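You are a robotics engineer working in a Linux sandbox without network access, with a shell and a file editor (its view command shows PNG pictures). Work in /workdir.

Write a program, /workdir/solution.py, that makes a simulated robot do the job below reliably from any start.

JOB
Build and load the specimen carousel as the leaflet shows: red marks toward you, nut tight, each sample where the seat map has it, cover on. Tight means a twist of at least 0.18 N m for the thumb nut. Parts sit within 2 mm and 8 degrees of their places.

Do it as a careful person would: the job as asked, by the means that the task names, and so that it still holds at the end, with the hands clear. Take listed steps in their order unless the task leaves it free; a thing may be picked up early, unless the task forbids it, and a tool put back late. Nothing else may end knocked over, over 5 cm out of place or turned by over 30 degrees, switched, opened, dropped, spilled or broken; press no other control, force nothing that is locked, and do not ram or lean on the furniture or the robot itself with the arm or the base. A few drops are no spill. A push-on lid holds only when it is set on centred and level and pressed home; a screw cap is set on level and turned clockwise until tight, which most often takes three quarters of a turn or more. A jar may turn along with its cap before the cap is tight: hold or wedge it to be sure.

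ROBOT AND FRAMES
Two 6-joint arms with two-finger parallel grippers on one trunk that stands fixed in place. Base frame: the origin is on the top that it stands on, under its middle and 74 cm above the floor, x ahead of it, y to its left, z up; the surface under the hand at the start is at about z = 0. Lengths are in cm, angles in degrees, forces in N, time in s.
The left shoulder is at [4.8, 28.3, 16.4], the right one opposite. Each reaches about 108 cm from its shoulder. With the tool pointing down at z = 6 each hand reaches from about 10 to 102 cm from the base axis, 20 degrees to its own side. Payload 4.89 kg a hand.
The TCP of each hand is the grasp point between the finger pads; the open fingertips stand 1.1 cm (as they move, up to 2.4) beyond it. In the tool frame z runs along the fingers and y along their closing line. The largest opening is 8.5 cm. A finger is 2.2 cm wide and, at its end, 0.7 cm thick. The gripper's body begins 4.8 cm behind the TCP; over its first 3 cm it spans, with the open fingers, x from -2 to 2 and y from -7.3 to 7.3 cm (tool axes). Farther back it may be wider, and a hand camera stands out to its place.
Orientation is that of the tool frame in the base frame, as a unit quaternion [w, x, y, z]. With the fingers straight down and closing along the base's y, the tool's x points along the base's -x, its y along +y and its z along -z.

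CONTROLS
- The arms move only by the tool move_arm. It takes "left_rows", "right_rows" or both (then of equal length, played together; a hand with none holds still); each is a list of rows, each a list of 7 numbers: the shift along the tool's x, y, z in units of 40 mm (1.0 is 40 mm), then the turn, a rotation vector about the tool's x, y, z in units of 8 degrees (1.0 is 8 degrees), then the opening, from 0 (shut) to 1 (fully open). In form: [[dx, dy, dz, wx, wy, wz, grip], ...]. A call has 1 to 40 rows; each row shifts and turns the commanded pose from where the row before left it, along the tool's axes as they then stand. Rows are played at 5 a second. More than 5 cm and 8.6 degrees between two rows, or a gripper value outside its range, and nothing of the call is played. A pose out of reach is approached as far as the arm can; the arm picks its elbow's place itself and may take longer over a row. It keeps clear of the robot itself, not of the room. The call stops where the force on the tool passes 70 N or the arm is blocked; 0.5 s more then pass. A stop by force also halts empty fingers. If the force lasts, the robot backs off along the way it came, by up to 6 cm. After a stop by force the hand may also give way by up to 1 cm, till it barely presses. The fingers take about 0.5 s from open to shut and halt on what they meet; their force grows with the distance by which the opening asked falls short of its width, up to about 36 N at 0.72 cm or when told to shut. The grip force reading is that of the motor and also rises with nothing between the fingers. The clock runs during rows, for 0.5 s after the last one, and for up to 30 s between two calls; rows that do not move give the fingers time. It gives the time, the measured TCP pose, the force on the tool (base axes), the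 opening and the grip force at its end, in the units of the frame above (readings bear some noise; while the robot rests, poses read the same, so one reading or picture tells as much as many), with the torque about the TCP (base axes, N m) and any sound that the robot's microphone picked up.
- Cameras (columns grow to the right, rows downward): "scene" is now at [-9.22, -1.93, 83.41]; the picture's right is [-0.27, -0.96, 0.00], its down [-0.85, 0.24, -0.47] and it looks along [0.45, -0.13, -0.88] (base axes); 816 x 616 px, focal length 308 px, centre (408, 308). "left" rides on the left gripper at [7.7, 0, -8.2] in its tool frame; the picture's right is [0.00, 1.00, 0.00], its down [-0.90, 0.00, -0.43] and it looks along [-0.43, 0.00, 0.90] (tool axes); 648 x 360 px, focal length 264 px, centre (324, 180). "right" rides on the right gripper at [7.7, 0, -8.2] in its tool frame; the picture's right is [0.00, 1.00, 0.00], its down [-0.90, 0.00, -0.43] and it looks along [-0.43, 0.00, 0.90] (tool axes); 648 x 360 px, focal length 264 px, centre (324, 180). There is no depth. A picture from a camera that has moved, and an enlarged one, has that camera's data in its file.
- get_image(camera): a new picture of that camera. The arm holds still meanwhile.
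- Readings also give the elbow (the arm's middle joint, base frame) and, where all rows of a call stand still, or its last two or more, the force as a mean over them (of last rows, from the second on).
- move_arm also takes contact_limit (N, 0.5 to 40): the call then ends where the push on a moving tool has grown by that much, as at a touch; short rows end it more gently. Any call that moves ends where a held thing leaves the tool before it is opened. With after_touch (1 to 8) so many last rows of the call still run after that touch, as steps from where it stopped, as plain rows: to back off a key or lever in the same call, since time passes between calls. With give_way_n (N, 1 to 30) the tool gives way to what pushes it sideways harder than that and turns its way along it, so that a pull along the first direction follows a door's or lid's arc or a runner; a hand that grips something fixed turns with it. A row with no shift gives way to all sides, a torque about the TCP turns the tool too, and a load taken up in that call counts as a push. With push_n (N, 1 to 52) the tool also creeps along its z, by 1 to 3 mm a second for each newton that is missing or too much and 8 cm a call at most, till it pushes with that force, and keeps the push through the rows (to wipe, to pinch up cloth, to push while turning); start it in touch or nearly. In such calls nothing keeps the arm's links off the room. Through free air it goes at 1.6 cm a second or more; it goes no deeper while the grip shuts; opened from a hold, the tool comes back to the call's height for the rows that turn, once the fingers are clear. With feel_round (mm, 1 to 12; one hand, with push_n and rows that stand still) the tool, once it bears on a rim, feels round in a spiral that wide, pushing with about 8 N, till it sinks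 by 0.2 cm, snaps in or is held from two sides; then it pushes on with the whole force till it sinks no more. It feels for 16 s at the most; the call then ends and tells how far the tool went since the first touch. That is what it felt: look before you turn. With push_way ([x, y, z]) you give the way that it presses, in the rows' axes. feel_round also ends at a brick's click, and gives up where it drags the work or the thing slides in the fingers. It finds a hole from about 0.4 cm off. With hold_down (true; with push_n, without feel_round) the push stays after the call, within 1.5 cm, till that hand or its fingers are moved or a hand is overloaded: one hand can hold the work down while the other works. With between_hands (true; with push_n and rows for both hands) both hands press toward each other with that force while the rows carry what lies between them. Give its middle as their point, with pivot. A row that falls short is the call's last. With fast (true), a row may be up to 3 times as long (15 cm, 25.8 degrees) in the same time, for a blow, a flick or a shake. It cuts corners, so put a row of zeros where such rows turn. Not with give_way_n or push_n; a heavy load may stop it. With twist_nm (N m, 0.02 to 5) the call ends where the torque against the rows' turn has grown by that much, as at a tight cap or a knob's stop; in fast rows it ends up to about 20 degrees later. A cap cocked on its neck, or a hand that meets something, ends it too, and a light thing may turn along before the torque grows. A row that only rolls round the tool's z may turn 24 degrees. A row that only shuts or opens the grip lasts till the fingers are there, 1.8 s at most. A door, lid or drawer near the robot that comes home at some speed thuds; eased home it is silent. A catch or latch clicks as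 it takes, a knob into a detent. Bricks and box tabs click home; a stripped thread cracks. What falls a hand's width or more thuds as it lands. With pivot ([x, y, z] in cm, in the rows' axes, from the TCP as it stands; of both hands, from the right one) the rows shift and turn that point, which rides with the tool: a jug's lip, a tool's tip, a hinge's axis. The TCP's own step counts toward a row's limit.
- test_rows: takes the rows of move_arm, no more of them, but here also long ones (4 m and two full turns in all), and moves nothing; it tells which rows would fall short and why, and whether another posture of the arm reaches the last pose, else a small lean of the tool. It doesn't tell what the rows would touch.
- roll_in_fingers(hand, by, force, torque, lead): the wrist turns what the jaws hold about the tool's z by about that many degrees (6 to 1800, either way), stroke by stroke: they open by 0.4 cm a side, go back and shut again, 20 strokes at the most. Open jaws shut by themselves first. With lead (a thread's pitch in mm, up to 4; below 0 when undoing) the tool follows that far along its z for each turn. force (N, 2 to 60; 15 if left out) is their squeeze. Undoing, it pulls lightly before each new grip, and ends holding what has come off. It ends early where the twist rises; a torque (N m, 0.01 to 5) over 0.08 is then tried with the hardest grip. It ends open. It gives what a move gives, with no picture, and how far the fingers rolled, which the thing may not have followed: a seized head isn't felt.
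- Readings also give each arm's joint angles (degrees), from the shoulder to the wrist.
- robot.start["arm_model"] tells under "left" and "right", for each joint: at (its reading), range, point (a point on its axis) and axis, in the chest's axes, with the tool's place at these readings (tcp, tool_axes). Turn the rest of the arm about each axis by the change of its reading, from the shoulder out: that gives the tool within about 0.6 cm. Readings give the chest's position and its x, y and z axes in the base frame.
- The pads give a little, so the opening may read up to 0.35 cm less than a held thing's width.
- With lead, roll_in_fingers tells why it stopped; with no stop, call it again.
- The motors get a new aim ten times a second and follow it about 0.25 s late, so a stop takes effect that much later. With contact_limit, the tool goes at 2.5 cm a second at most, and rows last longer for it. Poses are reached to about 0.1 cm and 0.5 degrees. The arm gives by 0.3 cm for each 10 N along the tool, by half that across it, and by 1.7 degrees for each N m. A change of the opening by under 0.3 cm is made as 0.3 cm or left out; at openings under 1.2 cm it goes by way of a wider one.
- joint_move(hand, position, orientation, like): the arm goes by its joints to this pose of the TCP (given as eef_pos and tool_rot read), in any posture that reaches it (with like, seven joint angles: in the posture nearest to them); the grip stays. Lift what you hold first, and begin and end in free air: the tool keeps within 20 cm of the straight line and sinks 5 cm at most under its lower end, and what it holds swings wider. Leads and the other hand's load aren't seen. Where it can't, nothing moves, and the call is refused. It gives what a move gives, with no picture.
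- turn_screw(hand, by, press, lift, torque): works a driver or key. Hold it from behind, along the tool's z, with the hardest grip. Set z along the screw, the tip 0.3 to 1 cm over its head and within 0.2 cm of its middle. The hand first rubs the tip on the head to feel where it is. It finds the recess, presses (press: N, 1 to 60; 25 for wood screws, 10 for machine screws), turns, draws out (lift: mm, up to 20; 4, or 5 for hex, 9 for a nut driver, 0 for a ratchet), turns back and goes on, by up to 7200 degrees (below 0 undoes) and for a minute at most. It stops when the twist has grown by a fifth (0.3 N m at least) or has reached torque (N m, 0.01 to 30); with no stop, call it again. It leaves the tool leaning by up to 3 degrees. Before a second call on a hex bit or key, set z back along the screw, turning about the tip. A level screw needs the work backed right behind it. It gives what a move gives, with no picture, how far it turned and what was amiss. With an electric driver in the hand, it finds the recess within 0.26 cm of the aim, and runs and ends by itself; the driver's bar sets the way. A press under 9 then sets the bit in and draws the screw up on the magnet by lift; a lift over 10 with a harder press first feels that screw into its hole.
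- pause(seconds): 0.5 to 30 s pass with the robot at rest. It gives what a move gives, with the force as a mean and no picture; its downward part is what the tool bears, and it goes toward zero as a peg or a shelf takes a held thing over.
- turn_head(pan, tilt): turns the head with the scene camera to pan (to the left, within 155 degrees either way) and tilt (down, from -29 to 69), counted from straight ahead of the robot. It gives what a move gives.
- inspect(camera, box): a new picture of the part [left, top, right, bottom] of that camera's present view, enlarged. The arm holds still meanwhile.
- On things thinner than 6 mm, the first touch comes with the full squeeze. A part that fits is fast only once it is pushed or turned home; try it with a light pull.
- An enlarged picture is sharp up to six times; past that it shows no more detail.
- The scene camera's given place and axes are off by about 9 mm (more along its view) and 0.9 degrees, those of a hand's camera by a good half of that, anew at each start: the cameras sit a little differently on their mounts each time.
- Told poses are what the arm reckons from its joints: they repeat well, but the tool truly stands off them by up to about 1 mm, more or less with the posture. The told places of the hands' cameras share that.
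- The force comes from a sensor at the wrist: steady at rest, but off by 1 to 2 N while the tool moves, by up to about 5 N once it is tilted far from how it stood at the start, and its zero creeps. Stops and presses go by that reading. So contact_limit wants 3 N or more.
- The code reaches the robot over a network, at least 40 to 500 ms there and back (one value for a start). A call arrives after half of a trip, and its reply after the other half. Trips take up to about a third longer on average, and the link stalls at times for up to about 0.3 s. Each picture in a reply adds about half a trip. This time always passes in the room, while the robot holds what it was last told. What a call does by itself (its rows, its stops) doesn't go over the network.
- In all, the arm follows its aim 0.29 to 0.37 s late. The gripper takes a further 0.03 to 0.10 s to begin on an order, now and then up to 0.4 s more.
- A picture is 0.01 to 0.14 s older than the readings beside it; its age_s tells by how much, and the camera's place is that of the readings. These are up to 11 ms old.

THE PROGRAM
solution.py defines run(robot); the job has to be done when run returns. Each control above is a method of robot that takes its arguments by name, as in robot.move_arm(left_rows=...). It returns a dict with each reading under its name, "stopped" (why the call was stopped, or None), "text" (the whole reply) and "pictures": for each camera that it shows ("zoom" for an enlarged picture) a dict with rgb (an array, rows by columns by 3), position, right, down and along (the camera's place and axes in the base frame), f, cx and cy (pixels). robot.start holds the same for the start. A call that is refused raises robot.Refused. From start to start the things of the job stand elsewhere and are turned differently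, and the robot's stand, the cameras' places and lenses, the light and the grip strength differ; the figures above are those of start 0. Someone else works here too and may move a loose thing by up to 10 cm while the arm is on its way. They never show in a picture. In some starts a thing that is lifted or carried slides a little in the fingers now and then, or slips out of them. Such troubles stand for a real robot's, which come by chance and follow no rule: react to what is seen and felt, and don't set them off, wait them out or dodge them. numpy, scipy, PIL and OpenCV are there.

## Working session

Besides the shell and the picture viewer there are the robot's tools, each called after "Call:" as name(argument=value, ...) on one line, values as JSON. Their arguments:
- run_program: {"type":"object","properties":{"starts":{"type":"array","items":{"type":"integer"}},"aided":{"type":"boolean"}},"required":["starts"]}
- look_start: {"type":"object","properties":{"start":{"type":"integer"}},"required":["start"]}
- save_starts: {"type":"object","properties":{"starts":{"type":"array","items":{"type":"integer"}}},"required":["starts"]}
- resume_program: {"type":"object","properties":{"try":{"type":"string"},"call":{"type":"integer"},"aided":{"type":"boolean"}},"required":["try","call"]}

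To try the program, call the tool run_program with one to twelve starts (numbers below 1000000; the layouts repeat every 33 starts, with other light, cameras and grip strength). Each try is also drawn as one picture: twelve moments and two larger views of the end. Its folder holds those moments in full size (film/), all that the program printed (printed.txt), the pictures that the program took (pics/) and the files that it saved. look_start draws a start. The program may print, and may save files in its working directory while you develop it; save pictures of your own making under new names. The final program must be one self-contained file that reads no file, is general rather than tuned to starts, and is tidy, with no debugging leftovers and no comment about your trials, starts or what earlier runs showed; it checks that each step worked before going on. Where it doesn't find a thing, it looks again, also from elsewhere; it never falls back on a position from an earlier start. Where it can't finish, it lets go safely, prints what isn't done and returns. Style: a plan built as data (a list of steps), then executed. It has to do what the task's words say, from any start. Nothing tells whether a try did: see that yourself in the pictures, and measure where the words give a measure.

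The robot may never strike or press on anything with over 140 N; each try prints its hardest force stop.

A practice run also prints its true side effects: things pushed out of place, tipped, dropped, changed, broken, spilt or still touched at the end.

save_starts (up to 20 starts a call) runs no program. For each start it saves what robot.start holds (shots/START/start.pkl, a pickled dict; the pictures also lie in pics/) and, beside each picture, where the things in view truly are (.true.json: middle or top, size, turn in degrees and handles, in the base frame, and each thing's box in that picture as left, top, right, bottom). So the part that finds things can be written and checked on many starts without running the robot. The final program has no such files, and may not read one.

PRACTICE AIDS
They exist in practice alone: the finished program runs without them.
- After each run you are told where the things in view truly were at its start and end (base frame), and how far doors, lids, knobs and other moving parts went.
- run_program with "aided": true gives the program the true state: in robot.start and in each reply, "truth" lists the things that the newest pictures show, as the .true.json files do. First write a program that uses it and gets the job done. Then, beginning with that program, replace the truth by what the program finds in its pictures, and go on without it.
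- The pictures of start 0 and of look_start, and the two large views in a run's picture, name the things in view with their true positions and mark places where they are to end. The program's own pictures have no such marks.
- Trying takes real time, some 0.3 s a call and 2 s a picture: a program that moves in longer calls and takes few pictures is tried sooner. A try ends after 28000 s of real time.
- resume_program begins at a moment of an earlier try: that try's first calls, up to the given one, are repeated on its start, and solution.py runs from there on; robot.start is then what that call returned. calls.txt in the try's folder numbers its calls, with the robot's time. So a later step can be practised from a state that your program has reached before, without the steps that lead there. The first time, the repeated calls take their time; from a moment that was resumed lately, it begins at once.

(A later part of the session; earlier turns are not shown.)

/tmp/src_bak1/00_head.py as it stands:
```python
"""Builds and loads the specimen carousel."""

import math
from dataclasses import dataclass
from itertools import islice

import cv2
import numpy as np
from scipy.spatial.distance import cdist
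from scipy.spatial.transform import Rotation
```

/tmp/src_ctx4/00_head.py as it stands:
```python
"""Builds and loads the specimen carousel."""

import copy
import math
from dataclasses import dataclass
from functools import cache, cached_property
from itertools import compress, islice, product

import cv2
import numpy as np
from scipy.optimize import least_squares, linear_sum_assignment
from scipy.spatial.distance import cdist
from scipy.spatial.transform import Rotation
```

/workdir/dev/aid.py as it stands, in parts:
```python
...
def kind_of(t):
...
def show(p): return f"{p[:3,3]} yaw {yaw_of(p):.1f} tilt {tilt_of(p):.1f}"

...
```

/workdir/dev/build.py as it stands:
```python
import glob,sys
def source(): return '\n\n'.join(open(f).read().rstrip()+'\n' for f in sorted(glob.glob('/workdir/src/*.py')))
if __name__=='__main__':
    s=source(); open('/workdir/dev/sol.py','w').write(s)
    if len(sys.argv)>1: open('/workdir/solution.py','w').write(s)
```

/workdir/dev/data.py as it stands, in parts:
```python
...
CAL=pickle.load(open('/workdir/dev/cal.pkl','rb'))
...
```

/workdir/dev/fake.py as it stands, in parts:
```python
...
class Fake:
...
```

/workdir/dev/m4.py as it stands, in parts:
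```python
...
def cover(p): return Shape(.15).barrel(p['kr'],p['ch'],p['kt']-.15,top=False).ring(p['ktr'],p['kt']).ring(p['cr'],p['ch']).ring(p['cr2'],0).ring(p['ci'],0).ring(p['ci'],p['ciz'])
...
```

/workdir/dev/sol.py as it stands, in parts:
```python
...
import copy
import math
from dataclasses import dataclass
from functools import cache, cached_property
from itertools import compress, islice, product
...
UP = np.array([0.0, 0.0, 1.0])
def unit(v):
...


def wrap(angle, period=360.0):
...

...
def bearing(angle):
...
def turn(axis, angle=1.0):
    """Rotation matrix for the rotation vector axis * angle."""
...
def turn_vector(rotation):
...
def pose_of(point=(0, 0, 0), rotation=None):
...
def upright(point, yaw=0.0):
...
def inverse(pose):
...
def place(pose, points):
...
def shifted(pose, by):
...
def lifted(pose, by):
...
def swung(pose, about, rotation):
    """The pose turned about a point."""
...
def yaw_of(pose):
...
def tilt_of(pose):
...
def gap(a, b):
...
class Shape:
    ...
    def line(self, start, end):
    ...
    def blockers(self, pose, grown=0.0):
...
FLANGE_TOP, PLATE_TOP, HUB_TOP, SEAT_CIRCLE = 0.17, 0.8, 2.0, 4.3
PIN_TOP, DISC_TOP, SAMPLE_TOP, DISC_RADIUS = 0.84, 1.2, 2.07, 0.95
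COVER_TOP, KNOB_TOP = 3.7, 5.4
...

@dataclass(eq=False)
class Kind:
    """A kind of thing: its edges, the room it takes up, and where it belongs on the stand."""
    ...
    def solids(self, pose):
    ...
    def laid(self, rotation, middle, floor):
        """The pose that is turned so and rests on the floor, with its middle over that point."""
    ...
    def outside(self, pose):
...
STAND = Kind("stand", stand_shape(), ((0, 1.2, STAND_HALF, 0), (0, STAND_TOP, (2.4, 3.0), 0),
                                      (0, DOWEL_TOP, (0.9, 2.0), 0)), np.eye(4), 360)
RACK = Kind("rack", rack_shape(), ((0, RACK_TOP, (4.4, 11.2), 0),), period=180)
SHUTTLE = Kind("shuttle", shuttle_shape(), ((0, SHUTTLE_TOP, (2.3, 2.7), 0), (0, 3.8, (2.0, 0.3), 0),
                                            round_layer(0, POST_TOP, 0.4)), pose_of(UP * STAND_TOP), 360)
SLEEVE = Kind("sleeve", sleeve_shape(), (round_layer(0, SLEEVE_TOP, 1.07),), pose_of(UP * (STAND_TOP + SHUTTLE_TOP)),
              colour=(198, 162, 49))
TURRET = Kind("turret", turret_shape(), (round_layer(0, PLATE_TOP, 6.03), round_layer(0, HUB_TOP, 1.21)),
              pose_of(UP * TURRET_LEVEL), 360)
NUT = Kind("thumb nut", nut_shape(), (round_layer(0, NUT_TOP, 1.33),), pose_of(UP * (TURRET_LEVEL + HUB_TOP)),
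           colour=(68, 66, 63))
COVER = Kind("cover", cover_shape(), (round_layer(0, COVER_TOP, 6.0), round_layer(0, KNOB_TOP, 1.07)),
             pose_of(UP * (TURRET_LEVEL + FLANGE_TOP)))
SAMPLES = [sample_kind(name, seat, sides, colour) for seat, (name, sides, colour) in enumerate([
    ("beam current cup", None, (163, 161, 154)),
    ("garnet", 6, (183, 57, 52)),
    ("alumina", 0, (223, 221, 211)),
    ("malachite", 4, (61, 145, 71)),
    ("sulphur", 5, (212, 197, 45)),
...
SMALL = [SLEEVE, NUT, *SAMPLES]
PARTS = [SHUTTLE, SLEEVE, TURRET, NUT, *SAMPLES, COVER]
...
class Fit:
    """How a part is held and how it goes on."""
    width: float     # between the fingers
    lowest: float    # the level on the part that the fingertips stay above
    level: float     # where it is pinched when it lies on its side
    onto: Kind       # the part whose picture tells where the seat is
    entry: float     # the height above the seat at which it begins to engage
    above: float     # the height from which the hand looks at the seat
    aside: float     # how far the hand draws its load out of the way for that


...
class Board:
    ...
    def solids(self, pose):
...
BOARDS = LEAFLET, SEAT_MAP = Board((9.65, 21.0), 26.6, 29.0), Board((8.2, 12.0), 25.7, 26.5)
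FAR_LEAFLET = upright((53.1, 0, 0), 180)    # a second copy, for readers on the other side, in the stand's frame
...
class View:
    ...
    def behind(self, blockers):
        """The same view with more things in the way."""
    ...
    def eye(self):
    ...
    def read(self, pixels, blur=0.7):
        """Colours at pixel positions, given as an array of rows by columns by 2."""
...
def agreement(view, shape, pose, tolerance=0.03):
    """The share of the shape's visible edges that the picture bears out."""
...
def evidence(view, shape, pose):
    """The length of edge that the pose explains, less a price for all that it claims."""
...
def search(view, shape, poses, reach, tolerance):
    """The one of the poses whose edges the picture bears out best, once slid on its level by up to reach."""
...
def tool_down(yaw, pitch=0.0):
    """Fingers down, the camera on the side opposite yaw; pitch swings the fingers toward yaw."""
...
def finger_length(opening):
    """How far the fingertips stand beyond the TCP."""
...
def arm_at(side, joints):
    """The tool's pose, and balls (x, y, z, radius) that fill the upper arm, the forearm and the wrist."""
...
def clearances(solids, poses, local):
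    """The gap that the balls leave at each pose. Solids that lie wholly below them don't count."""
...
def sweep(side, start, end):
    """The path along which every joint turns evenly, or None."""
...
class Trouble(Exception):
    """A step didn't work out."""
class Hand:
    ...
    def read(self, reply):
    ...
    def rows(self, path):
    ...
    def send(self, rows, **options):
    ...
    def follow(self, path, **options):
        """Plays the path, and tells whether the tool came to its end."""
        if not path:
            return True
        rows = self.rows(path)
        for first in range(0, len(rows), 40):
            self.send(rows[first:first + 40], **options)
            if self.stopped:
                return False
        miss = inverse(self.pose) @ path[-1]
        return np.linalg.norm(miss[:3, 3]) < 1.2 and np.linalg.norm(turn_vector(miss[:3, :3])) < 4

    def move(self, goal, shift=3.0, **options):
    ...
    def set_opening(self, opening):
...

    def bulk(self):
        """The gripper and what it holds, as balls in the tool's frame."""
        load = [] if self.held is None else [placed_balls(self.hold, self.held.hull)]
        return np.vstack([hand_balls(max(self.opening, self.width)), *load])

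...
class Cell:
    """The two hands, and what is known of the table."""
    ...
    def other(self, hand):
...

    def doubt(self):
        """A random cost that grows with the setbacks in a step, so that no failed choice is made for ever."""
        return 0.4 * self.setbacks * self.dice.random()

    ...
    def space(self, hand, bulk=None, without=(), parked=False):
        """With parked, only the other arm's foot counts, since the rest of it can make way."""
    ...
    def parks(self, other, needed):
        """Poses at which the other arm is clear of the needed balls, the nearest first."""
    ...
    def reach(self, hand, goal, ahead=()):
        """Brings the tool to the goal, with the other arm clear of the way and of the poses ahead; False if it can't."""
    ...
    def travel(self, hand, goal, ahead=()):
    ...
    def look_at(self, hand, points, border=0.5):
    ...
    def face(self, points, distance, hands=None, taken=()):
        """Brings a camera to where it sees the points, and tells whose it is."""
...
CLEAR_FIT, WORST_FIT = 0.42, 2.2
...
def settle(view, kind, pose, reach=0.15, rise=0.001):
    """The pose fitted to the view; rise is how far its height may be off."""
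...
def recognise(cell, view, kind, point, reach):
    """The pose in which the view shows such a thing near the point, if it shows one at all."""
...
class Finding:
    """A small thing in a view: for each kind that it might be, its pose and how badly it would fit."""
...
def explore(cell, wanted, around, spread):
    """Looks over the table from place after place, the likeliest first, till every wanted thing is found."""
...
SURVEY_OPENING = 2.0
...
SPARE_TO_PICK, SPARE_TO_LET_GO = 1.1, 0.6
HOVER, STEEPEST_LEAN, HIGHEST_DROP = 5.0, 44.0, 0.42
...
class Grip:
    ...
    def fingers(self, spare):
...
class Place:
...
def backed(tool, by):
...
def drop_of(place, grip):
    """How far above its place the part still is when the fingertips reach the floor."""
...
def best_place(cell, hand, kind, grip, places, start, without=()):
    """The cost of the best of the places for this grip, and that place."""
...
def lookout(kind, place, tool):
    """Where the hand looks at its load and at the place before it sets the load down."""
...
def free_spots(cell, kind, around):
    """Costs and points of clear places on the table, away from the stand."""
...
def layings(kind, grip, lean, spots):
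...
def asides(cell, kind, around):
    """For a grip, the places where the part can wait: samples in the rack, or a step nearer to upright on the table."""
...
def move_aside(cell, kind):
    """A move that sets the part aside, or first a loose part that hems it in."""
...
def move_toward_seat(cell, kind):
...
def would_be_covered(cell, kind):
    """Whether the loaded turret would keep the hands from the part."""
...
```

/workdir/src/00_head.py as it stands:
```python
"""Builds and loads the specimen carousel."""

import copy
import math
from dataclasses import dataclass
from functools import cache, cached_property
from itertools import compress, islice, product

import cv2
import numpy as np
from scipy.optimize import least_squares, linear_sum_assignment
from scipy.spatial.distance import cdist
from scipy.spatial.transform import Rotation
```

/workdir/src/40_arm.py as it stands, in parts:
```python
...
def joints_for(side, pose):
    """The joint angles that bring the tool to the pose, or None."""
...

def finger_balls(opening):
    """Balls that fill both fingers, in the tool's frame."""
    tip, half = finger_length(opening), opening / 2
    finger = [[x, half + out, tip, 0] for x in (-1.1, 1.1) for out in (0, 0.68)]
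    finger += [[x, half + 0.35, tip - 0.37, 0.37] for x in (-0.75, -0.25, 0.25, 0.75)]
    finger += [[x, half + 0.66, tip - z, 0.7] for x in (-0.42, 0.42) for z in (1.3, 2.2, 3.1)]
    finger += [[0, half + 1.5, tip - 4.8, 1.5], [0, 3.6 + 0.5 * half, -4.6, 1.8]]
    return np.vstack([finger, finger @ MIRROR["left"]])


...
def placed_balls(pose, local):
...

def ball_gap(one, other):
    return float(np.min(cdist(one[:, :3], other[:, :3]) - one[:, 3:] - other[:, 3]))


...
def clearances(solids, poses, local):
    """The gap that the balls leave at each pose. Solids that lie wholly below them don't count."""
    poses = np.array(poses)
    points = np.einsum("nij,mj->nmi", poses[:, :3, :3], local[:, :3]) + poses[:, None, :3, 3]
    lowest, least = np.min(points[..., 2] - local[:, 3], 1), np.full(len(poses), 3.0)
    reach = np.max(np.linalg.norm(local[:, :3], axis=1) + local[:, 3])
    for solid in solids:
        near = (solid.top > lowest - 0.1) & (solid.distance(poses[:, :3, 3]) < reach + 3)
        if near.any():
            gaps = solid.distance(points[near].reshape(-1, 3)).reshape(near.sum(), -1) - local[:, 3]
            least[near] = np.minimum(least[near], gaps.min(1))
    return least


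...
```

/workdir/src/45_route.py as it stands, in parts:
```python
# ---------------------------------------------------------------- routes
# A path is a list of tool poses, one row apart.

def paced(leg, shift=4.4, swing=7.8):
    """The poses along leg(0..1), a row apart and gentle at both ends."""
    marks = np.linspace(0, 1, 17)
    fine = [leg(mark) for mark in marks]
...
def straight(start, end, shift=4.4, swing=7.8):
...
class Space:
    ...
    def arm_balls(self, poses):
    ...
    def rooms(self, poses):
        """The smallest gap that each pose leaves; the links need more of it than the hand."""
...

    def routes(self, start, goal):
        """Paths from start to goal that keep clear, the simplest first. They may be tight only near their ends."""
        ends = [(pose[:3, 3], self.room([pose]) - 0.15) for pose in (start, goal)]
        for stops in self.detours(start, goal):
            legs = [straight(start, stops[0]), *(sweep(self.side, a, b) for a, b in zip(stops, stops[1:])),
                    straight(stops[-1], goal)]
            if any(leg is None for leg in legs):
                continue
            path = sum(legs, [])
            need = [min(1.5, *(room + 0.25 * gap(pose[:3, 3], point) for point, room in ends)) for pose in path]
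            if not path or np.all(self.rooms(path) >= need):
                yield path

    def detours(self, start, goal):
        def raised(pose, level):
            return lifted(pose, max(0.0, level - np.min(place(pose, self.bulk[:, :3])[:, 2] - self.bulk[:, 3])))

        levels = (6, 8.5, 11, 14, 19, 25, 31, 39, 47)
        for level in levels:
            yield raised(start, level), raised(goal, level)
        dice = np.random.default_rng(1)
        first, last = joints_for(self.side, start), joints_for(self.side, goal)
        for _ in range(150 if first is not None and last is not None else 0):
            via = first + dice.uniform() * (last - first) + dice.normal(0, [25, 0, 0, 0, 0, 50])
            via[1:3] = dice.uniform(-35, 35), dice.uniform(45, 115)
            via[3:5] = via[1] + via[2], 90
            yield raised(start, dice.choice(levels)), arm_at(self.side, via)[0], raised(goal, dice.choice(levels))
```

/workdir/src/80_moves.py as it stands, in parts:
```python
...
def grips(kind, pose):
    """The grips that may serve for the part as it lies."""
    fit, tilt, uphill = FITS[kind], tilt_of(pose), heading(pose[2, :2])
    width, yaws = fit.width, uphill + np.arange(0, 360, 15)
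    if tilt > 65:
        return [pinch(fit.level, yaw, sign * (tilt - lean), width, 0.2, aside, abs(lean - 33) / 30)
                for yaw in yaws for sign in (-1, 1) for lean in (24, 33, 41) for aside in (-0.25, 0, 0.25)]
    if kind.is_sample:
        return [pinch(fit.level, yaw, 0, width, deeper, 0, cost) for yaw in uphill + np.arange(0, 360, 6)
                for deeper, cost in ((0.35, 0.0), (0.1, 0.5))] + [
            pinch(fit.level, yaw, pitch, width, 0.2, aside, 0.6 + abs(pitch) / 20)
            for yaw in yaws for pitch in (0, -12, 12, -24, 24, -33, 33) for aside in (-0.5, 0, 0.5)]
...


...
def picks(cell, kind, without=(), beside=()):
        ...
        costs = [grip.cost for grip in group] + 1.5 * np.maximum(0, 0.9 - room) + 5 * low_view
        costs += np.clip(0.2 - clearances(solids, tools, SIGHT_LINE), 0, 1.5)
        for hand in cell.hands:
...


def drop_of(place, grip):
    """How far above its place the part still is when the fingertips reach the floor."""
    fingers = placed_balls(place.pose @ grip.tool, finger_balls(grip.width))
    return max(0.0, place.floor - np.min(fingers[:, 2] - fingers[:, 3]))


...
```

```bash
cd /workdir; cat > src/85_skills.py <<'E'
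# ---------------------------------------------------------------- looking closely

def close_view(cell, hand, kind, pose, border):
    """An enlarged view of the thing, with the other things and the hand's load in the way."""
    things = [(other, at) for other, at in cell.where.items() if other is not kind and other not in BOARDS]
    things += [(hand.held, hand.pose @ hand.hold)] if hand.held not in (None, kind) else []
    view = cell.look_at(hand, kind.outside(pose), border)
    return view.behind([body for other, at in things for body in other.shape.blockers(at)])


def refine(view, kind, pose, reach, lean):
    """The pose fitted in height too; lean is how far it may have tipped."""
    spin = 10 if kind.period else lean
    pose = fit(view, kind.shape, pose, reach, (1, 1, 0.001), (0.01, 0.01, spin))
    return fit(view, kind.shape, pose, 0.12, (1, 1, 0.3), (lean, lean, spin))


def measure(cell, hand, kind, guess, lean=0.01):
    """The thing's pose near the guess, or None where the picture doesn't bear one out."""
    view = close_view(cell, hand, kind, guess, 0.6)
    starts = guess, search(view, kind.shape, [guess], 0.6, 0.05)
    pose = max((refine(view, kind, start, reach, lean) for start, reach in zip(starts, (0.25, 0.1))),
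               key=lambda pose: evidence(view, kind.shape, pose))
    return pose if agreement(view, kind.shape, pose) > CLEAR_FIT else None


def measure_hold(cell, hand):
    """Finds how the load sits in the fingers: it may have slid down or swung about their closing line."""
    kind, guess = hand.held, hand.pose @ hand.hold
    view = close_view(cell, hand, kind, guess, 0.8)
    tips = place(hand.pose, UP * finger_length(hand.width))
    starts = [guess] + [
        search(view, kind.shape, [lifted(swung(guess, tips, turn(hand.pose[:3, 1], swing)), -slid)
                                  for swing in swings for slid in (0, 0.3, 0.6)], 0.5, 0.05)
        for swings in ((-3, 0, 3), (-28, -21, -14, -7), (7, 14, 21, 28))]
    poses = [fit(view, kind.shape, start, 0.15, (1, 1, 1), (10, 10, 10)) for start in starts]
    pose = max(poses, key=lambda pose: evidence(view, kind.shape, pose))
    if agreement(view, kind.shape, pose) < CLEAR_FIT:
        raise Trouble(f"the {kind.name} doesn't show in the fingers")
    hand.hold = inverse(hand.pose) @ pose


def spun_like(pose, like, period):
    """Of the poses that look the same, the one that is turned most like the other."""
    between = like[:3, :3].T @ pose[:3, :3]
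    spin = math.degrees(math.atan2(between[1, 0] - between[0, 1], between[0, 0] + between[1, 1]))
    return pose @ upright((0, 0, 0), (wrap(spin, period) if period else 0) - spin)


def examine(cell, hand, kind):
    """Brings what is known of a loose part up to date; it may have been moved, or taken for another."""
    before = cell.where[kind]
    middle, view = kind.middle(before), close_view(cell, hand, kind, before, 1.2)
    cell.lose(kind, middle)
    if kind in SMALL:
        finding = Finding(cell, view, [other for other in SMALL if other not in cell.mounted], middle, 0.7)
        likeliest = min(finding.misfits, key=lambda other: finding.misfits[other] - 0.7 * (other is kind))
        if finding.misfits[likeliest] > WORST_FIT:
            return
        if likeliest in cell.where:
            cell.where[kind] = cell.where[likeliest]
        cell.where[likeliest] = spun_like(finding.poses[likeliest], before, likeliest.period)
        return
    pose = settle(view, kind, before, 0.3)
    if cell.setbacks or agreement(view, kind.shape, pose) < CLEAR_FIT:
        pose = spun_like(recognise(cell, view, kind, middle, 1.0), before, kind.period)
    if agreement(view, kind.shape, pose) > CLEAR_FIT:
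        cell.where[kind] = pose


def is_near(kind, pose, other, shift, swing):
    angle = np.linalg.norm(turn_vector(pose[:3, :3].T @ other[:3, :3]))
    return np.linalg.norm(kind.middle(pose) - kind.middle(other)) < shift and angle < swing


# ---------------------------------------------------------------- handling the parts

NUT_PITCH, NUT_TORQUE = 1.25, 0.25


def pick(cell, move):
    """Takes the part and lifts it; False if it turns out to lie otherwise than the move was planned for."""
    hand, kind, grip = move.hand, move.kind, move.grip
    planned = cell.where[kind]
    hand.opening = grip.width + SPARE_TO_PICK
    cell.travel(hand, backed(planned @ grip.tool, HOVER), [planned @ grip.tool, move.place.pose @ grip.tool])
    examine(cell, hand, kind)
    if kind not in cell.where or not is_near(kind, cell.where[kind], planned, 0.5, 7):
        return False
    tool = cell.where[kind] @ grip.tool
    hand.move(backed(tool, HOVER - 1))
    hand.move(tool, 0.5, contact_limit=8)
    if np.linalg.norm(hand.pose[:3, 3] - tool[:3, 3]) > 0.35:
        raise Trouble(f"the fingers met something on their way to the {kind.name}")
    hand.set_opening(0)
    if abs(hand.width - grip.width) > 0.35:
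        raise Trouble(f"the fingers shut to {hand.width:.1f} cm on the {kind.name}")
    hand.held, hand.hold = kind, inverse(hand.pose) @ cell.where.pop(kind)
    on_carousel = gap(tool[:3, 3], cell.where[STAND][:3, 3]) < 2
    if not hand.move(lifted(hand.pose, FITS[kind].above if on_carousel else 1.5), 0.5, contact_limit=30):
        raise Trouble(f"the {kind.name} didn't come up with the hand")
    return True


def lower(hand, tool, force):
    """Goes down toward the pose till the tool bears that force, and tells how far above the pose it is then."""
    hand.move(lifted(tool, -0.35), 0.3, contact_limit=force)
    hand.check_hold()
    return hand.pose[2, 3] - tool[2, 3]


def let_go(cell, hand, unloaded):
    """Eases off till the tool bears about what it did when unloaded, then opens the fingers and draws them away."""
    ease = 0.03 * (hand.force[2] - unloaded - 2)
    if ease > 0.1:
        hand.move(lifted(hand.pose, ease))
    cell.where[hand.held], hand.held = hand.pose @ hand.hold, None
    hand.set_opening(hand.width + SPARE_TO_LET_GO)
    hand.move(backed(hand.pose, 3), 1.5)


def aim(cell, hand, spot):
    """Measures the load and what takes it up from one posture, and gives the place as this camera sees it."""
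    measure_hold(cell, hand)
    known = cell.where[spot.onto]
    seen = measure(cell, hand, spot.onto, known)
    if seen is None:
        if spot.onto is RACK:
            cell.lose(RACK, known[:3, 3])
        raise Trouble(f"the {spot.onto.name} doesn't show where it should")
    pose = seen @ inverse(known) @ spot.pose
    return Place(pose, spot.floor + pose[2, 3] - spot.pose[2, 3], spot.onto)


def engage(cell, hand, spot):
    """Lowers the load till it has gone in; gives its place, and the force from before it touched."""
    kind, fit = hand.held, FITS[hand.held]
    for attempt in range(4):
        unloaded = hand.force[2]
        seen = aim(cell, hand, spot)
        grip = Grip(inverse(hand.hold), hand.width, 0)
        tool, drop = seen.pose @ grip.tool, drop_of(seen, grip)
        room = clearances(cell.solids(), [lifted(spot.pose @ grip.tool, drop + 0.2)], grip.fingers(0.3))[0]
        if drop > HIGHEST_DROP + 0.1 or room < 0:
            raise Trouble(f"the {kind.name} sits badly in the fingers")
        if fit.aside or not is_near(kind, hand.pose @ hand.hold, lifted(seen.pose, fit.above), 1, 4):
            hand.move(lifted(tool, fit.above))
        for height in (0.6, 0.25):
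            hand.move(lifted(tool, fit.entry + height))
        height = lower(hand, lifted(tool, drop), 10) + drop
        if height > max(fit.engaged, drop + 0.1) and attempt:
            hand.press(15, feel_round=4)
            height = hand.pose[2, 3] - tool[2, 3]
        if height <= max(fit.engaged, drop + 0.1):
            if height > drop + 0.15 and kind is not NUT:
                hand.press(18)
            return seen.pose, unloaded
        hand.move(lifted(hand.pose, fit.above - height + 0.3), 1.0)
        hand.move(lookout(kind, spot, tool))
    raise Trouble(f"the {kind.name} doesn't go in")


def screw_down(cell, hand):
    cell.where[NUT], hand.held = hand.pose @ hand.hold, None
    for _ in range(6):
        hand.read(hand.robot.roll_in_fingers(hand=hand.side, by=720, force=20, torque=NUT_TORQUE, lead=NUT_PITCH))
        hand.opening = hand.width
        if "torque asked" in (hand.stopped or ""):
            hand.move(backed(hand.pose, 3), 1.5)
            return
    raise Trouble("the thumb nut doesn't come tight")


def sits_at(cell, hand, kind, seat):
    """Whether the picture shows the part at its seat. If it doesn't, the part counts as loose or lost."""
    pose = measure(cell, hand, kind, seat, 3)
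    if pose is None:
        cell.lose(kind, seat[:3, 3])
        return False
    off = inverse(seat) @ spun_like(pose, seat, 0 if kind in SMALL else kind.period)
    sits = np.linalg.norm(off[:3, 3]) < 0.2 and np.linalg.norm(turn_vector(off[:3, :3])) < 4
    cell.where[kind] = seat if sits else pose
    return sits


def put(cell, hand, spot):
    kind, tool = hand.held, spot.pose @ inverse(hand.hold)
    cell.travel(hand, lookout(kind, spot, tool), [tool])
    hand.check_hold()
    if spot.onto is None:
        unloaded = hand.force[2]
        lower(hand, tool, 4)
        let_go(cell, hand, unloaded)
        return
    seat, unloaded = engage(cell, hand, spot)
    if kind is NUT:
        screw_down(cell, hand)
    else:
        let_go(cell, hand, unloaded)
    if not sits_at(cell, hand, kind, seat):
        raise Trouble(f"the {kind.name} doesn't sit right")
    if spot.onto is not RACK:
        cell.mounted.append(kind)


def set_down(cell, hand):
    """Gets rid of a load that is still in the hand: in the rack if that can be done, else on the table."""
    kind, grip = hand.held, Grip(inverse(hand.hold), hand.width, 0)
    plain = layings(kind, Grip(np.eye(4), 0, 0), 0, [])
    start = hand.joints
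    _, spot = best_place(cell, hand, kind, grip, asides(cell, kind, hand.pose[:3, 3])(grip) if cell.setbacks < 3 else [], start)
    if spot is None:
        _, spot = best_place(cell, hand, kind, grip, layings(kind, grip, 0, free_spots(cell, kind, hand.pose[:3, 3])), start)
    if spot is None:
        raise Trouble(f"no place to set the {kind.name} down")
    put(cell, hand, spot)


def recover(cell):
    """After a setback: notes a lost load, opens empty fingers, and lifts a hand that is down among the things."""
    cell.setbacks += 1
    for hand in cell.hands:
        if hand.held and hand.width < 0.7:
            cell.lose(hand.held, hand.pose[:3, 3])
            hand.held = None
        if hand.held is None and hand.opening == 0:
            hand.set_opening(max(SURVEY_OPENING, hand.width + SPARE_TO_LET_GO))
        if cell.space(hand).room([hand.pose]) < 1:
            hand.move(lifted(hand.pose, 4), 1.0, contact_limit=30)


def work_on(cell, kind, done, next_move):
    """Moves the part, and whatever stands in its way, till done() holds."""
    cell.setbacks = 0
    for _ in range(16):
        try:
            loaded = [hand for hand in cell.hands if hand.held]
            missing = [thing for thing in (RACK, kind) if thing not in cell.where and not loaded]
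            if loaded:
                set_down(cell, loaded[0])
            elif missing:
                explore(cell, missing, cell.last_seen[missing[0]], (9, 9))
            elif done():
                return
            elif pick(cell, move := next_move(cell, kind)):
                put(cell, move.hand, move.place)
        except Trouble as trouble:
            print(f"{trouble}; trying again")
            recover(cell)
            if cell.setbacks > 6:
                break
    raise Trouble(f"the {kind.name} can't be brought to its place")
E
cat > src/90_plan.py <<'E'
# ---------------------------------------------------------------- the plan

def clear_stand(cell):
    """Sets aside the parts that the turret would cover."""
    for kind in PARTS[PARTS.index(TURRET) + 1:]:
        work_on(cell, kind, lambda: not would_be_covered(cell, kind), move_aside)


def mount(cell, kind):
    work_on(cell, kind, lambda: kind in cell.mounted, move_toward_seat)


def check_seats(cell):
    """Looks at every sample once more, and seats anew any that has been disturbed."""
    hand = cell.face(TURRET.outside(cell.where[TURRET]), 19)
    seen = measure(cell, hand, TURRET, cell.where[TURRET])
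    if seen is None:
        raise Trouble("the turret doesn't show")
    shift = seen @ inverse(cell.where[TURRET])
    for kind in [kind for kind in SAMPLES if not sits_at(cell, hand, kind, shift @ cell.where[kind])]:
        cell.mounted.remove(kind)
    for kind in SAMPLES:
        mount(cell, kind)


def withdraw(cell):
    for hand in cell.hands:
        if hand.pose[2, 3] < 26:
            cell.reach(hand, lifted(hand.pose, 26 - hand.pose[2, 3])) or hand.move(backed(hand.pose, 5), contact_limit=15)


PLAN = [
    ("find the stand and the parts", survey),
    ("clear the stand", clear_stand),
    ("put the shuttle on the dowels", mount, SHUTTLE),
    ("put the sleeve on the post", mount, SLEEVE),
    ("put the turret on the post", mount, TURRET),
    ("screw the thumb nut tight", mount, NUT),
    *((f"put the {kind.name} in seat {seat}", mount, kind) for seat, kind in enumerate(SAMPLES, 1)),
    ("check the seats", check_seats),
    ("put the cover on", mount, COVER),
    ("take the hands clear", withdraw),
]


def give_up(cell):
    """Sets down whatever is held and takes the hands clear, as far as that can be done."""
    with suppress(Trouble):
        recover(cell)
        for hand in cell.hands:
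            if hand.held:
                set_down(cell, hand)
    with suppress(Trouble):
        withdraw(cell)


def run(robot):
    cell = Cell(robot)
    for index, (name, action, *arguments) in enumerate(PLAN):
        try:
            action(cell, *arguments)
        except (Trouble, robot.Refused) as trouble:
            print(f"Stopped: {trouble}. Not done: " + "; ".join(step[0] for step in PLAN[index:]))
            give_up(cell)
            return
        print(f"Done: {name}")
E
python3 - <<'E'
def sub(f,a,b):
    s=open(f).read(); assert s.count(a)==1,(f,a); open(f,'w').write(s.replace(a,b))
sub('src/00_head.py','import math\n','import math\nfrom contextlib import suppress\n')
sub('src/85_skills.py','''    plain = layings(kind, Grip(np.eye(4), 0, 0), 0, [])
''','')
f='src/20_shapes.py'
s=open(f).read(); i=s.index('    entry: float'); j=s.index('@dataclass(eq=False)\nclass Board')
s=s[:i]+'''    entry: float     # the height above the seat at which it may first touch
    engaged: float   # the height below which it has gone in
    above: float     # the height from which the hand looks at the seat
    aside: float     # how far the hand draws its load out of the way for that


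FITS = {SHUTTLE: Fit(5.4, 0.08, 0.7, STAND, 1.0, 0.6, 2.4, 5),
        SLEEVE: Fit(2.14, 0, 0.6, SHUTTLE, 4.1, 3.0, 5.3, 0),
        TURRET: Fit(2.42, PLATE_TOP, 1.4, SHUTTLE, 2.9, 0.85, 4.3, 7),
        NUT: Fit(2.6, 0, 0.6, TURRET, 0.9, 0.88, 2.1, 0),
        COVER: Fit(2.14, COVER_TOP, 4.5, TURRET, 0.7, 0.4, 4.5, 7),
        **{kind: Fit(2 * DISC_RADIUS, 0, (PIN_TOP + DISC_TOP) / 2, TURRET, PIN_TOP, 0.45, 2.3, 0) for kind in SAMPLES}}


'''+s[j:]
open(f,'w').write(s)
sub('src/55_cell.py','''    def doubt(self)''','''    def lose(self, kind, point):
        self.where.pop(kind, None)
        self.last_seen[kind] = point

    def doubt(self)''')
sub('src/50_hand.py','''    def bulk(self):''','''    def press(self, force, **options):
        self.send(self.rows([self.pose] * 2), push_n=force, **options)
        self.check_hold()

    def check_hold(self):
        if self.held and self.width < 0.7:
            raise Trouble(f"the {self.held.name} slipped out of the fingers")

    def bulk(self):''')
sub('src/50_hand.py','''            self.send(rows[first:first + 40], **options)
''','''            self.send(rows[first:first + 40], **options)
            self.check_hold()
''')
sub('src/85_skills.py','''    hand.move(lifted(tool, -0.35), 0.3, contact_limit=force)
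    hand.check_hold()
''','''    hand.move(lifted(tool, -0.35), 0.3, contact_limit=force)
''')
sub('src/85_skills.py','''    hand.check_hold()
    if spot.onto is None''','''    if spot.onto is None''')
E
cat > dev/feas.py <<'E'
"""offline: plans the whole job on the truth of each layout with a kinematic robot"""
from data import *
from fake import Fake
import sol,time
Fake.get_image=lambda s,camera:{'pictures':{camera:next(v for k,v in s.start['pictures'].items() if k!='scene')}}
TILTED={}
def layout(s,dice):
    W={}; st=CAL[s,'left'][1]; W[STAND]=st
    for n,t in things(s).items():
        k=kind_of(t); yaw=t['yaw']+90
        if k is None:
            if gap(t['centre'],st[:3,3])<50: 
                b=LEAFLET if t['name']=='leaflet' else SEAT_MAP; y=yaw_of(st)+wrap(yaw-yaw_of(st),180); W[b]=upright([*t['centre'][:2],0],y)
            continue
        if t['tilt']<5: W[k]=upright([*t['centre'][:2],t['foot_top_z'][0]],yaw)
        else: W[k]=k.laid(turn(bearing(dice.uniform(0,360)),t['tilt'])@turn(UP,dice.uniform(0,360)),np.array(t['centre'],float),0)
    return W
def do(C,m,log):
    h,k,g,sp=m.hand,m.kind,m.grip,m.place; tool=C.where[k]@g.tool; h.opening=g.width+SPARE_TO_PICK; r0=h.robot.rows; o0=C.other(h).pose
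    C.travel(h,backed(tool,HOVER),[tool,sp.pose@g.tool]); h.move(tool); h.held,h.hold=k,inverse(g.tool); p=C.where.pop(k); h.opening=g.width; h.move(lifted(h.pose,1.5))
    put=sp.pose@g.tool; C.travel(h,lookout(k,sp,put),[put]); h.move(put); h.held=None; C.where[k]=sp.pose; h.move(backed(h.pose,3))
    if sp.onto is None and k.is_sample: C.where[k]=k.laid(turn(unit(np.cross(UP,sp.pose[:3,2])),(41 if tilt_of(sp.pose)<60 else 107)-tilt_of(sp.pose))@sp.pose[:3,:3],k.middle(sp.pose),0)
    if sp.onto not in (None,RACK): C.mounted.append(k)
    odd=sp.onto in (None,RACK) or g.pitch or abs(g.cost)>0
    log.append(f"{k.name[:4]}{h.side[0].upper()}"+(f"[t{tilt_of(p):.0f} p{g.pitch:.0f} c{g.cost:.1f}>{sp.onto.name[:4] if sp.onto else 'tab'}]" if odd else '')+('*' if C.other(h).pose is not o0 and gap(C.other(h).pose[:3,3],o0[:3,3])>1 else ''))
for a in sys.argv[1:]:
    s=int(a); t0=time.process_time(); R=Fake(s%33); C=Cell(R); C.where=layout(s%33,np.random.default_rng(s)); C.unknown=LEAFLET.solids(C.where[STAND]@FAR_LEAFLET); log=[]
    try:
        for h in C.hands: h.opening=2; h.move(lifted(h.pose,max(1,40-h.pose[2,3])))
        for k in PARTS[3:]:
            for n in range(5):
                if not would_be_covered(C,k): break
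                do(C,move_aside(C,k),log)
        for k in PARTS:
            for n in range(7):
                if k in C.mounted: break
                do(C,move_toward_seat(C,k),log)
            else: raise Trouble('loop '+k.name)
        withdraw(C)
    except Trouble as e: log.append(f'TROUBLE {e} {k.name} {k.middle(C.where[k]).round(1) if k in C.where else ""}')
    print(s,f'cpu {time.process_time()-t0:.0f} rows {R.rows}',' '.join(log),flush=True)
E
export OMP_NUM_THREADS=1 OPENBLAS_NUM_THREADS=1; cd dev; timeout 500 python3 feas.py 0 9 23
```

```text
0 cpu 20 rows 391 alumR[t0 p0 c0.0>rack] azurR[t0 p0 c0.0>rack] shutL* sleeL* turrL* thumL beamR* garnR TROUBLE no way to grip the alumina alumina [24.2  8.   1.8]
9 cpu 24 rows 599 beamL[t180 p147 c0.1>tab] rhodL[t0 p0 c0.0>rack] azurL[t0 p0 c0.0>rack] shutL sleeL* turrL* thumL beamL[t107 p74 c0.0>tab]* beamL[t41 p12 c1.2>turr] garnR* alumR TROUBLE no clear way for the right arm malachite 
23 cpu 23 rows 264 azurL[t0 p0 c0.0>rack] shutL* sleeL turrL[t0 p12 c0.8>shut]* thumL beamL TROUBLE no clear way for the right arm garnet [20.4 32.8  1. ]
```

```bash
cd /workdir; python3 - <<'E'
def sub(f,a,b):
    s=open(f).read(); assert s.count(a)==1,(f,a); open(f,'w').write(s.replace(a,b))
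sub('src/40_arm.py','solid.top > lowest - 0.1)','solid.top > lowest - 0.03)')
sub('src/80_moves.py','(0.1, 0.5))]','(0.13, 0.5))]')
sub('src/80_moves.py','''        costs += np.clip(''','''        costs += [4 * max(0.0, 0.2 - lowest_of(tool, fingers)) for tool in tools]
        costs += np.clip(''')
sub('src/80_moves.py','''    fingers = placed_balls(place.pose @ grip.tool, finger_balls(grip.width))
    return max(0.0, place.floor - np.min(fingers[:, 2] - fingers[:, 3]))''','''    return max(0.0, place.floor - lowest_of(place.pose @ grip.tool, finger_balls(grip.width)))''')
sub('src/40_arm.py','''def ball_gap(''','''def lowest_of(pose, local):
    return float(np.min(place(pose, local[:, :3])[:, 2] - local[:, 3]))


def ball_gap(''')
sub('src/45_route.py','level - np.min(place(pose, self.bulk[:, :3])[:, 2] - self.bulk[:, 3])','level - lowest_of(pose, self.bulk)')
sub('src/40_arm.py','def finger_balls','@cache\ndef finger_balls')
E
cat > /tmp/d1.py <<'E'
import sys; sys.argv=['x']; sys.path.insert(0,'/workdir/dev')
from feas import *
orig=Cell.travel
def tr(C,h,goal,ahead=()):
    try: orig(C,h,goal,ahead)
    except Trouble:
        o=C.other(h); sp=C.space(h,parked=True); path=next(sp.routes(h.pose,goal),None)
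        print('FAIL',h.side,show(h.pose),'->',show(goal),'joints',h.joints,joints_for(h.side,goal),'other',o.joints,'rooms',sp.rooms([h.pose,goal]),C.space(h).rooms([h.pose,goal]),'path',path and len(path))
        if path:
            need=C.space(h).arm_balls([h.pose,*path,*ahead]); P=C.parks(o,need); print('parks',len(P),[ (joints_for(o.side,p),C.space(o).room([p]),next(C.space(o).routes(o.pose,p),None) is not None) for p in P[:5]], C.space(o).room([o.pose]))
        raise
Cell.travel=tr
sys.argv=['x']+S if (S:=__import__('os').environ['S'].split()) else None
exec(open('/workdir/dev/feas.py').read().split('for a in sys.argv[1:]:')[1].join(['for a in sys.argv[1:]:','']))
E
export OMP_NUM_THREADS=1 OPENBLAS_NUM_THREADS=1; S="9 23" timeout 500 python3 /tmp/d1.py
```

```text
FAIL right [7.674 3.593 4.667] yaw -166.0 tilt 147.0 -> [24.971 12.293  6.227] yaw 165.0 tilt 147.0 joints [ 58.216  17.018 118.268 110.327  67.678  39.215] [ 45.159  26.101 103.463 111.657  61.808  55.628] other [15. -5. 35. 30. 90. 90.] rooms [1.067 1.46 ] [1.067 1.46 ] path None
9 cpu 30 rows 599 beamL[t180 p147 c0.1>tab] rhodL[t0 p0 c0.0>rack] azurL[t0 p0 c0.0>rack] shutL sleeL* turrL* thumL beamL[t107 p74 c0.0>tab]* beamL[t41 p12 c1.2>turr] garnR* alumR TROUBLE no clear way for the right arm malachite 
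FAIL right [-21.431 -66.244  38.944] yaw 20.0 tilt 180.0 -> [20.4   32.8    8.105] yaw -78.0 tilt 180.0 joints [-160.  -20.  100.   80.   90.   -0.] [ 68.971  42.812  70.117 112.93   90.    -33.029] other [ 55.948   6.497 118.108 124.605  90.     41.622] rooms [6.764 1.783] [  6.764 -10.512] path None
23 cpu 28 rows 264 azurL[t0 p0 c0.0>rack] shutL* sleeL turrL[t0 p12 c0.8>shut]* thumL beamL TROUBLE no clear way for the right arm garnet [20.4 32.8  1. ]
```

```bash
cd /workdir; cat > /tmp/d2.py <<'E'
import sys; sys.argv=['x']; sys.path.insert(0,'/workdir/dev')
from feas import *
R=Fake(23); C=Cell(R); C.where=layout(23,np.random.default_rng(23)); C.unknown=LEAFLET.solids(C.where[STAND]@FAR_LEAFLET)
h=C.hands[0]; h.opening=h.width=3; sp=C.space(h,parked=True)
a=arm_at('right',np.array([-160,-20,100,80,90,0.]))[0]; g=pose_of([20.4,32.8,8.1],tool_down(102)); print(joints_for('right',g))
print(sp.rooms([lifted(g,z) for z in range(0,50,4)]))
for z in (0,10,25,40): print(z,sp.rooms(sweep('right',a,lifted(g,z))).round(1))
E
python3 /tmp/d2.py
```

```text
[ 68.971  42.815  70.12  112.935  90.    -33.029]
[1.784 1.982 3.15  4.294 4.522 4.511 4.198 3.489 2.188  -inf  -inf  -inf  -inf]
0 [  5.    1.7  -1.4  -4.2  -7.5 -10.3 -12.6 -14.5 -15.9 -16.9 -17.4 -17.5 -17.1 -16.3 -15.1 -13.5 -11.5  -9.1  -7.   -4.8  -3.3  -1.4   0.6   2.9   5.5   8.1   7.7   5.8
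   4.9   4.7   4.3   2.9   1.9   0.4  -0.7  -0.9  -1.   -0.3  -1.4  -1.4  -0.6   0.4  -0.4   1.9   4.2   5.5   5.7   5.4   6.    6.    4.8   3.4   1.8]
10 [  5.1   1.8  -1.2  -4.   -7.2  -9.8 -12.1 -13.9 -15.2 -16.1 -16.5 -16.4 -15.9 -14.9 -13.5 -11.8  -9.7  -7.3  -5.1  -3.2  -1.6   0.3   2.4   4.8   7.5   8.3   7.4   5.2
   5.5   6.3   6.7   3.5   2.    1.8   2.5   3.5   3.6   2.    1.4   3.1   3.1   3.6   5.9   8.3   8.3   8.3   8.3   8.3   7.    5.7   4.6   3.8]
25 [  5.1   1.9  -1.1  -3.7  -6.8  -9.4 -11.7 -13.4 -14.7 -15.6 -15.9 -15.9 -15.4 -14.4 -13.1 -11.3  -9.2  -6.8  -4.7  -2.8  -1.2   0.7   2.8   5.2   7.7   8.3   8.3   8.3
   8.3   8.3   8.3   8.3   8.3   8.3   8.3   8.3   8.3   8.3   8.3   8.3   8.3   8.3   8.3   8.3   8.3   8.3   8.3   8.2   6.9   5.7   4.6   4.1]Traceback (most recent call last):
  File "/tmp/d2.py", line 7, in <module>
    for z in (0,10,25,40): print(z,sp.rooms(sweep('right',a,lifted(g,z))).round(1))
                                   ~~~~~~~~^^^^^^^^^^^^^^^^^^^^^^^^^^^^^^
  File "/workdir/dev/sol.py", line 872, in rooms
    spheres, least = [], np.full(len(poses), -np.inf)
                                 ~~~^^^^^^^
TypeError: object of type 'NoneType' has no len()
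```

```bash
cd /workdir; python3 - <<'E'
s=open('src/45_route.py').read()
i=s.index('    def routes')
s=s[:i]+'''    def routes(self, start, goal):
        """Paths from start to goal that keep clear, the simplest first. They may be tight only near their ends."""
        ends = [(pose[:3, 3], self.room([pose]) - 0.15) for pose in (start, goal)]

        def clear(path):
            return path is not None and all(
                room >= min(1.5, *(least + 0.25 * gap(pose[:3, 3], point) for point, least in ends))
                for pose, room in zip(path, self.rooms(path)))

        outs, ins = self.exits(start, clear), self.exits(goal, clear)
        for stops in self.detours(outs, ins, clear) if outs and ins else ():
            legs = [sweep(self.side, a, b) for a, b in zip(stops, stops[1:])]
            yield sum([straight(start, stops[0]), *legs, straight(stops[-1], goal)], [])

    def exits(self, pose, clear):
        """Poses at the cruising levels that are in straight reach: upward if possible, else aslant."""
        rises = np.maximum(0, np.subtract(CRUISING_LEVELS, lowest_of(pose, self.bulk)))
        for way in (UP, -pose[:3, 2], *(UP + 0.6 * bearing(angle) for angle in range(0, 360, 45))):
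            found = list(takewhile(lambda end: clear(straight(pose, end)),
                                   (shifted(pose, way * rise / way[2]) for rise in rises)))
            if found:
                return found
        return []

    def detours(self, outs, ins, clear):
        """Stops that are clear sweeps apart: first on one level, then by way of random postures."""
        for first, last in zip_longest(outs, ins):
            stops = outs[-1] if first is None else first, ins[-1] if last is None else last
            if clear(sweep(self.side, *stops)):
                yield stops
        dice, trees = np.random.default_rng(1), [[[pose] for pose in outs], [[pose] for pose in ins]]
        first, last = (joints_for(self.side, poses[0]) for poses in (outs, ins))
        for _ in range(200 if first is not None and last is not None else 0):
            via = first + dice.uniform() * (last - first) + dice.normal(0, [25, 0, 0, 0, 0, 40])
            via[1:3] = dice.uniform(-35, 40), dice.uniform(35, 120)
            via[3:5] = via[1] + via[2], 90
            pose, linked = arm_at(self.side, via)[0], []
            for tree in trees if clear([pose]) and lowest_of(pose, self.bulk) > 12 else ():
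                branch = min(tree, key=lambda stops: dice.uniform(1, 2) * gap_in_space(stops[-1], pose))
                if clear(sweep(self.side, branch[-1], pose)):
                    tree.append(branch + [pose])
                    linked.append(tree[-1])
            if len(linked) == 2:
                yield linked[0] + linked[1][-2::-1]
'''
s=s.replace('gap_in_space(stops[-1], pose)','np.linalg.norm(stops[-1] - pose)')
s=s.replace('''# A path is a list of tool poses, one row apart.
''','''# A path is a list of tool poses, one row apart.

CRUISING_LEVELS = (6, 8.5, 11, 14, 19, 25, 31, 39, 47)

''')
open('src/45_route.py','w').write(s)
s=open('src/00_head.py').read().replace('compress, islice, product','compress, islice, product, takewhile, zip_longest'); open('src/00_head.py','w').write(s)
E
export OMP_NUM_THREADS=1 OPENBLAS_NUM_THREADS=1; cd dev; python3 build.py; (python3 feas.py $(seq 0 2 32) > /tmp/f0.txt 2>&1 &) ; sleep 2; timeout 560 python3 feas.py $(seq 1 2 31) > /tmp/f1.txt 2>&1; cat /tmp/f0.txt /tmp/f1.txt | sed -E 's/ [a-z]{4}[LR]\*?( |$)/ . /g; s/ [a-z]{4}[LR]\*?( |$)/ . /g; s/( \.)+/ ./g'
```

```text
0 cpu 36 rows 708 alumR[t0 p0 c0.0>rack] azurR[t0 p0 c0.0>rack] . alumR[t0 p0 c0.5>turr] . azurR[t0 p0 c0.5>turr] . 
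2 cpu 32 rows 642 garnL[t0 p0 c0.8>rack] fluoL[t0 p0 c0.0>rack] . beamL[t0 p-12 c1.4>turr] garnL[t0 p0 c0.5>turr] . malaL[t0 p-12 c1.2>turr] . fluoL[t0 p0 c0.5>turr] . 
4 cpu 35 rows 811 . beamL[t0 p0 c0.5>turr] garnR[t0 p24 c2.0>rack]* garnR[t0 p0 c0.5>turr] . carnR[t0 p12 c1.2>turr]* . 
6 cpu 28 rows 794 . beamR[t102 p69 c0.1>tab]* beamR[t41 p12 c1.2>turr] . 
8 cpu 30 rows 745 alumR[t0 p0 c0.0>rack] . alumR[t0 p0 c0.5>turr] . grapR[t0 p-33 c2.5>rack] grapR[t0 p0 c0.5>turr] . carnR[t0 p24 c2.0>rack] carnR[t0 p0 c0.5>turr] . 
10 cpu 5 rows 10 TROUBLE no way to grip the graphite graphite [19.9 -0.5  0.9]
12 cpu 39 rows 655 thumL[t0 p0 c0.0>tab] garnL[t0 p0 c0.0>rack] malaL[t0 p0 c0.0>rack] . garnL[t0 p0 c0.5>turr] . malaL[t0 p0 c0.5>turr] . 
14 cpu 24 rows 420 grapL[t0 p0 c0.0>rack]* carnL[t0 p0 c0.0>rack] . sleeL[t0 p12 c0.8>shut] turrL[t0 p12 c0.8>shut]* . malaL[t0 p12 c1.4>turr] TROUBLE no clear way for the right arm sulphur [18.7 31.8  1. ]
16 cpu 43 rows 897 alumR[t103 p70 c0.0>tab] . garnL[t0 p-12 c1.2>turr] alumR[t41 p0 c0.8>turr]* . 
18 cpu 39 rows 982 thumL[t0 p0 c0.0>tab]* . carnR[t112 p79 c0.1>tab]* carnR[t41 p0 c0.8>turr] . 
20 cpu 34 rows 763 beamR[t0 p-12 c1.2>rack] . sleeL[t0 p-12 c0.8>shut] . beamL[t0 p0 c0.5>turr] garnL[t43 p0 c0.8>turr] alumR[t41 p0 c0.8>turr]* . 
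22 cpu 6 rows 7 TROUBLE no way to grip the carnelian carnelian [27.6  3.   1.1]
24 cpu 29 rows 784 beamR[t0 p0 c0.8>rack] . sleeL[t0 p24 c1.6>shut]* . beamL[t0 p0 c0.5>turr] . fluoR[t104 p71 c0.0>tab] fluoR[t41 p0 c0.5>turr] . 
26 cpu 37 rows 965 sulpL[t0 p0 c0.0>rack] carnL[t0 p0 c0.0>rack] . sulpR[t0 p0 c0.5>turr] . carnL[t0 p0 c0.5>turr] fluoR[t180 p147 c0.0>tab]* fluoR[t107 p66 c0.3>tab] fluoR[t41 p0 c0.5>turr] . 
28 cpu 37 rows 858 thumL[t0 p0 c0.0>tab] beamL[t0 p0 c0.0>rack]* rhodL[t0 p0 c0.0>rack] . beamL[t0 p0 c0.5>turr] . sulpR[t0 p0 c0.5>turr] . rhodR[t0 p0 c0.5>turr] . 
30 cpu 35 rows 714 garnL[t0 p0 c0.0>rack] grapL[t0 p0 c0.0>rack]* . garnL[t0 p0 c0.5>turr] . malaL[t0 p12 c1.2>turr] sulpR[t0 p0 c0.5>turr]* grapR[t0 p0 c0.5>turr] . 
32 cpu 30 rows 633 sulpR[t0 p0 c0.0>rack] . sulpR[t0 p0 c0.5>turr] . rhodR[t0 p0 c0.5>turr] . fluoR[t0 p-12 c1.2>turr] . 
1 cpu 33 rows 615 rhodL[t0 p0 c0.0>rack] . sulpL[t0 p0 c0.5>turr] . rhodL[t0 p0 c0.5>turr] . 
3 cpu 11 rows 83 azurL[t0 p12 c1.2>rack] . TROUBLE no way to grip the sleeve sleeve [93.4 12.6  0.6]
5 cpu 33 rows 638 . 
7 cpu 24 rows 469 sulpR[t0 p0 c0.0>rack] . sulpR[t0 p0 c0.5>turr] . TROUBLE no way to grip the rhodonite rhodonite [34.4 29.2  1.1]
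9 cpu 32 rows 903 beamL[t180 p147 c0.1>tab] rhodL[t0 p0 c0.0>rack] azurL[t0 p0 c0.0>rack] . beamL[t107 p74 c0.0>tab]* beamL[t41 p12 c1.2>turr] . malaR[t0 p-33 c2.5>rack] malaR[t0 p0 c0.5>turr] . rhodR[t0 p0 c0.5>turr] azurR[t0 p0 c0.5>turr] . 
11 cpu 34 rows 767 azurR[t0 p0 c0.0>rack] . azurL[t0 p0 c0.5>turr] . fluoR[t180 p147 c0.0>tab]* fluoR[t107 p74 c0.0>tab] fluoR[t41 p0 c0.5>turr] . 
13 cpu 38 rows 940 beamL[t0 p12 c1.2>rack] azurL[t0 p12 c1.2>rack] fluoR[t0 p0 c0.0>rack]* . thumR[t0 p-24 c1.6>turr]* beamR[t0 p0 c0.5>turr] . sulpR[t0 p12 c1.2>turr] . azurR[t0 p0 c0.5>turr] carnR[t0 p-24 c2.0>rack] carnR[t0 p0 c0.5>turr] fluoR[t0 p0 c0.5>turr] . 
15 cpu 38 rows 838 . 
17 cpu 41 rows 829 beamR[t0 p0 c0.8>rack] rhodR[t0 p0 c0.0>rack] carnR[t0 p0 c0.0>rack] . beamL[t0 p0 c0.5>turr] . rhodR[t0 p0 c0.5>turr] . carnR[t0 p0 c0.5>turr] . 
19 cpu 24 rows 276 sulpR[t0 p0 c0.0>rack] . TROUBLE no clear way for the right arm beam current cup [19.5 32.2  1. ]
21 cpu 43 rows 785 rhodR[t0 p0 c0.0>rack] shutR[t0 p12 c0.8>stan] . rhodR[t0 p0 c0.5>turr] . 
23 cpu 33 rows 358 azurL[t0 p0 c0.0>rack] . turrL[t0 p12 c0.8>shut]* . TROUBLE no clear way for the right arm garnet 
25 cpu 34 rows 839 . beamL[t0 p-12 c1.4>turr] . fluoR[t0 p12 c1.2>turr]* . 
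27 cpu 31 rows 665 . 
29 cpu 34 rows 950 rhodR[t0 p0 c0.0>rack] . grapL[t102 p69 c0.0>tab]* grapL[t41 p0 c0.8>turr] rhodL[t0 p0 c0.5>turr] . 
31 cpu 33 rows 961 azurR[t0 p0 c0.8>rack] . sulpR[t0 p24 c2.0>rack]* sulpR[t0 p0 c0.5>turr] . rhodL[t112 p79 c0.0>tab]* rhodL[t41 p12 c1.4>turr] azurL[t0 p0 c0.5>turr] . 
```

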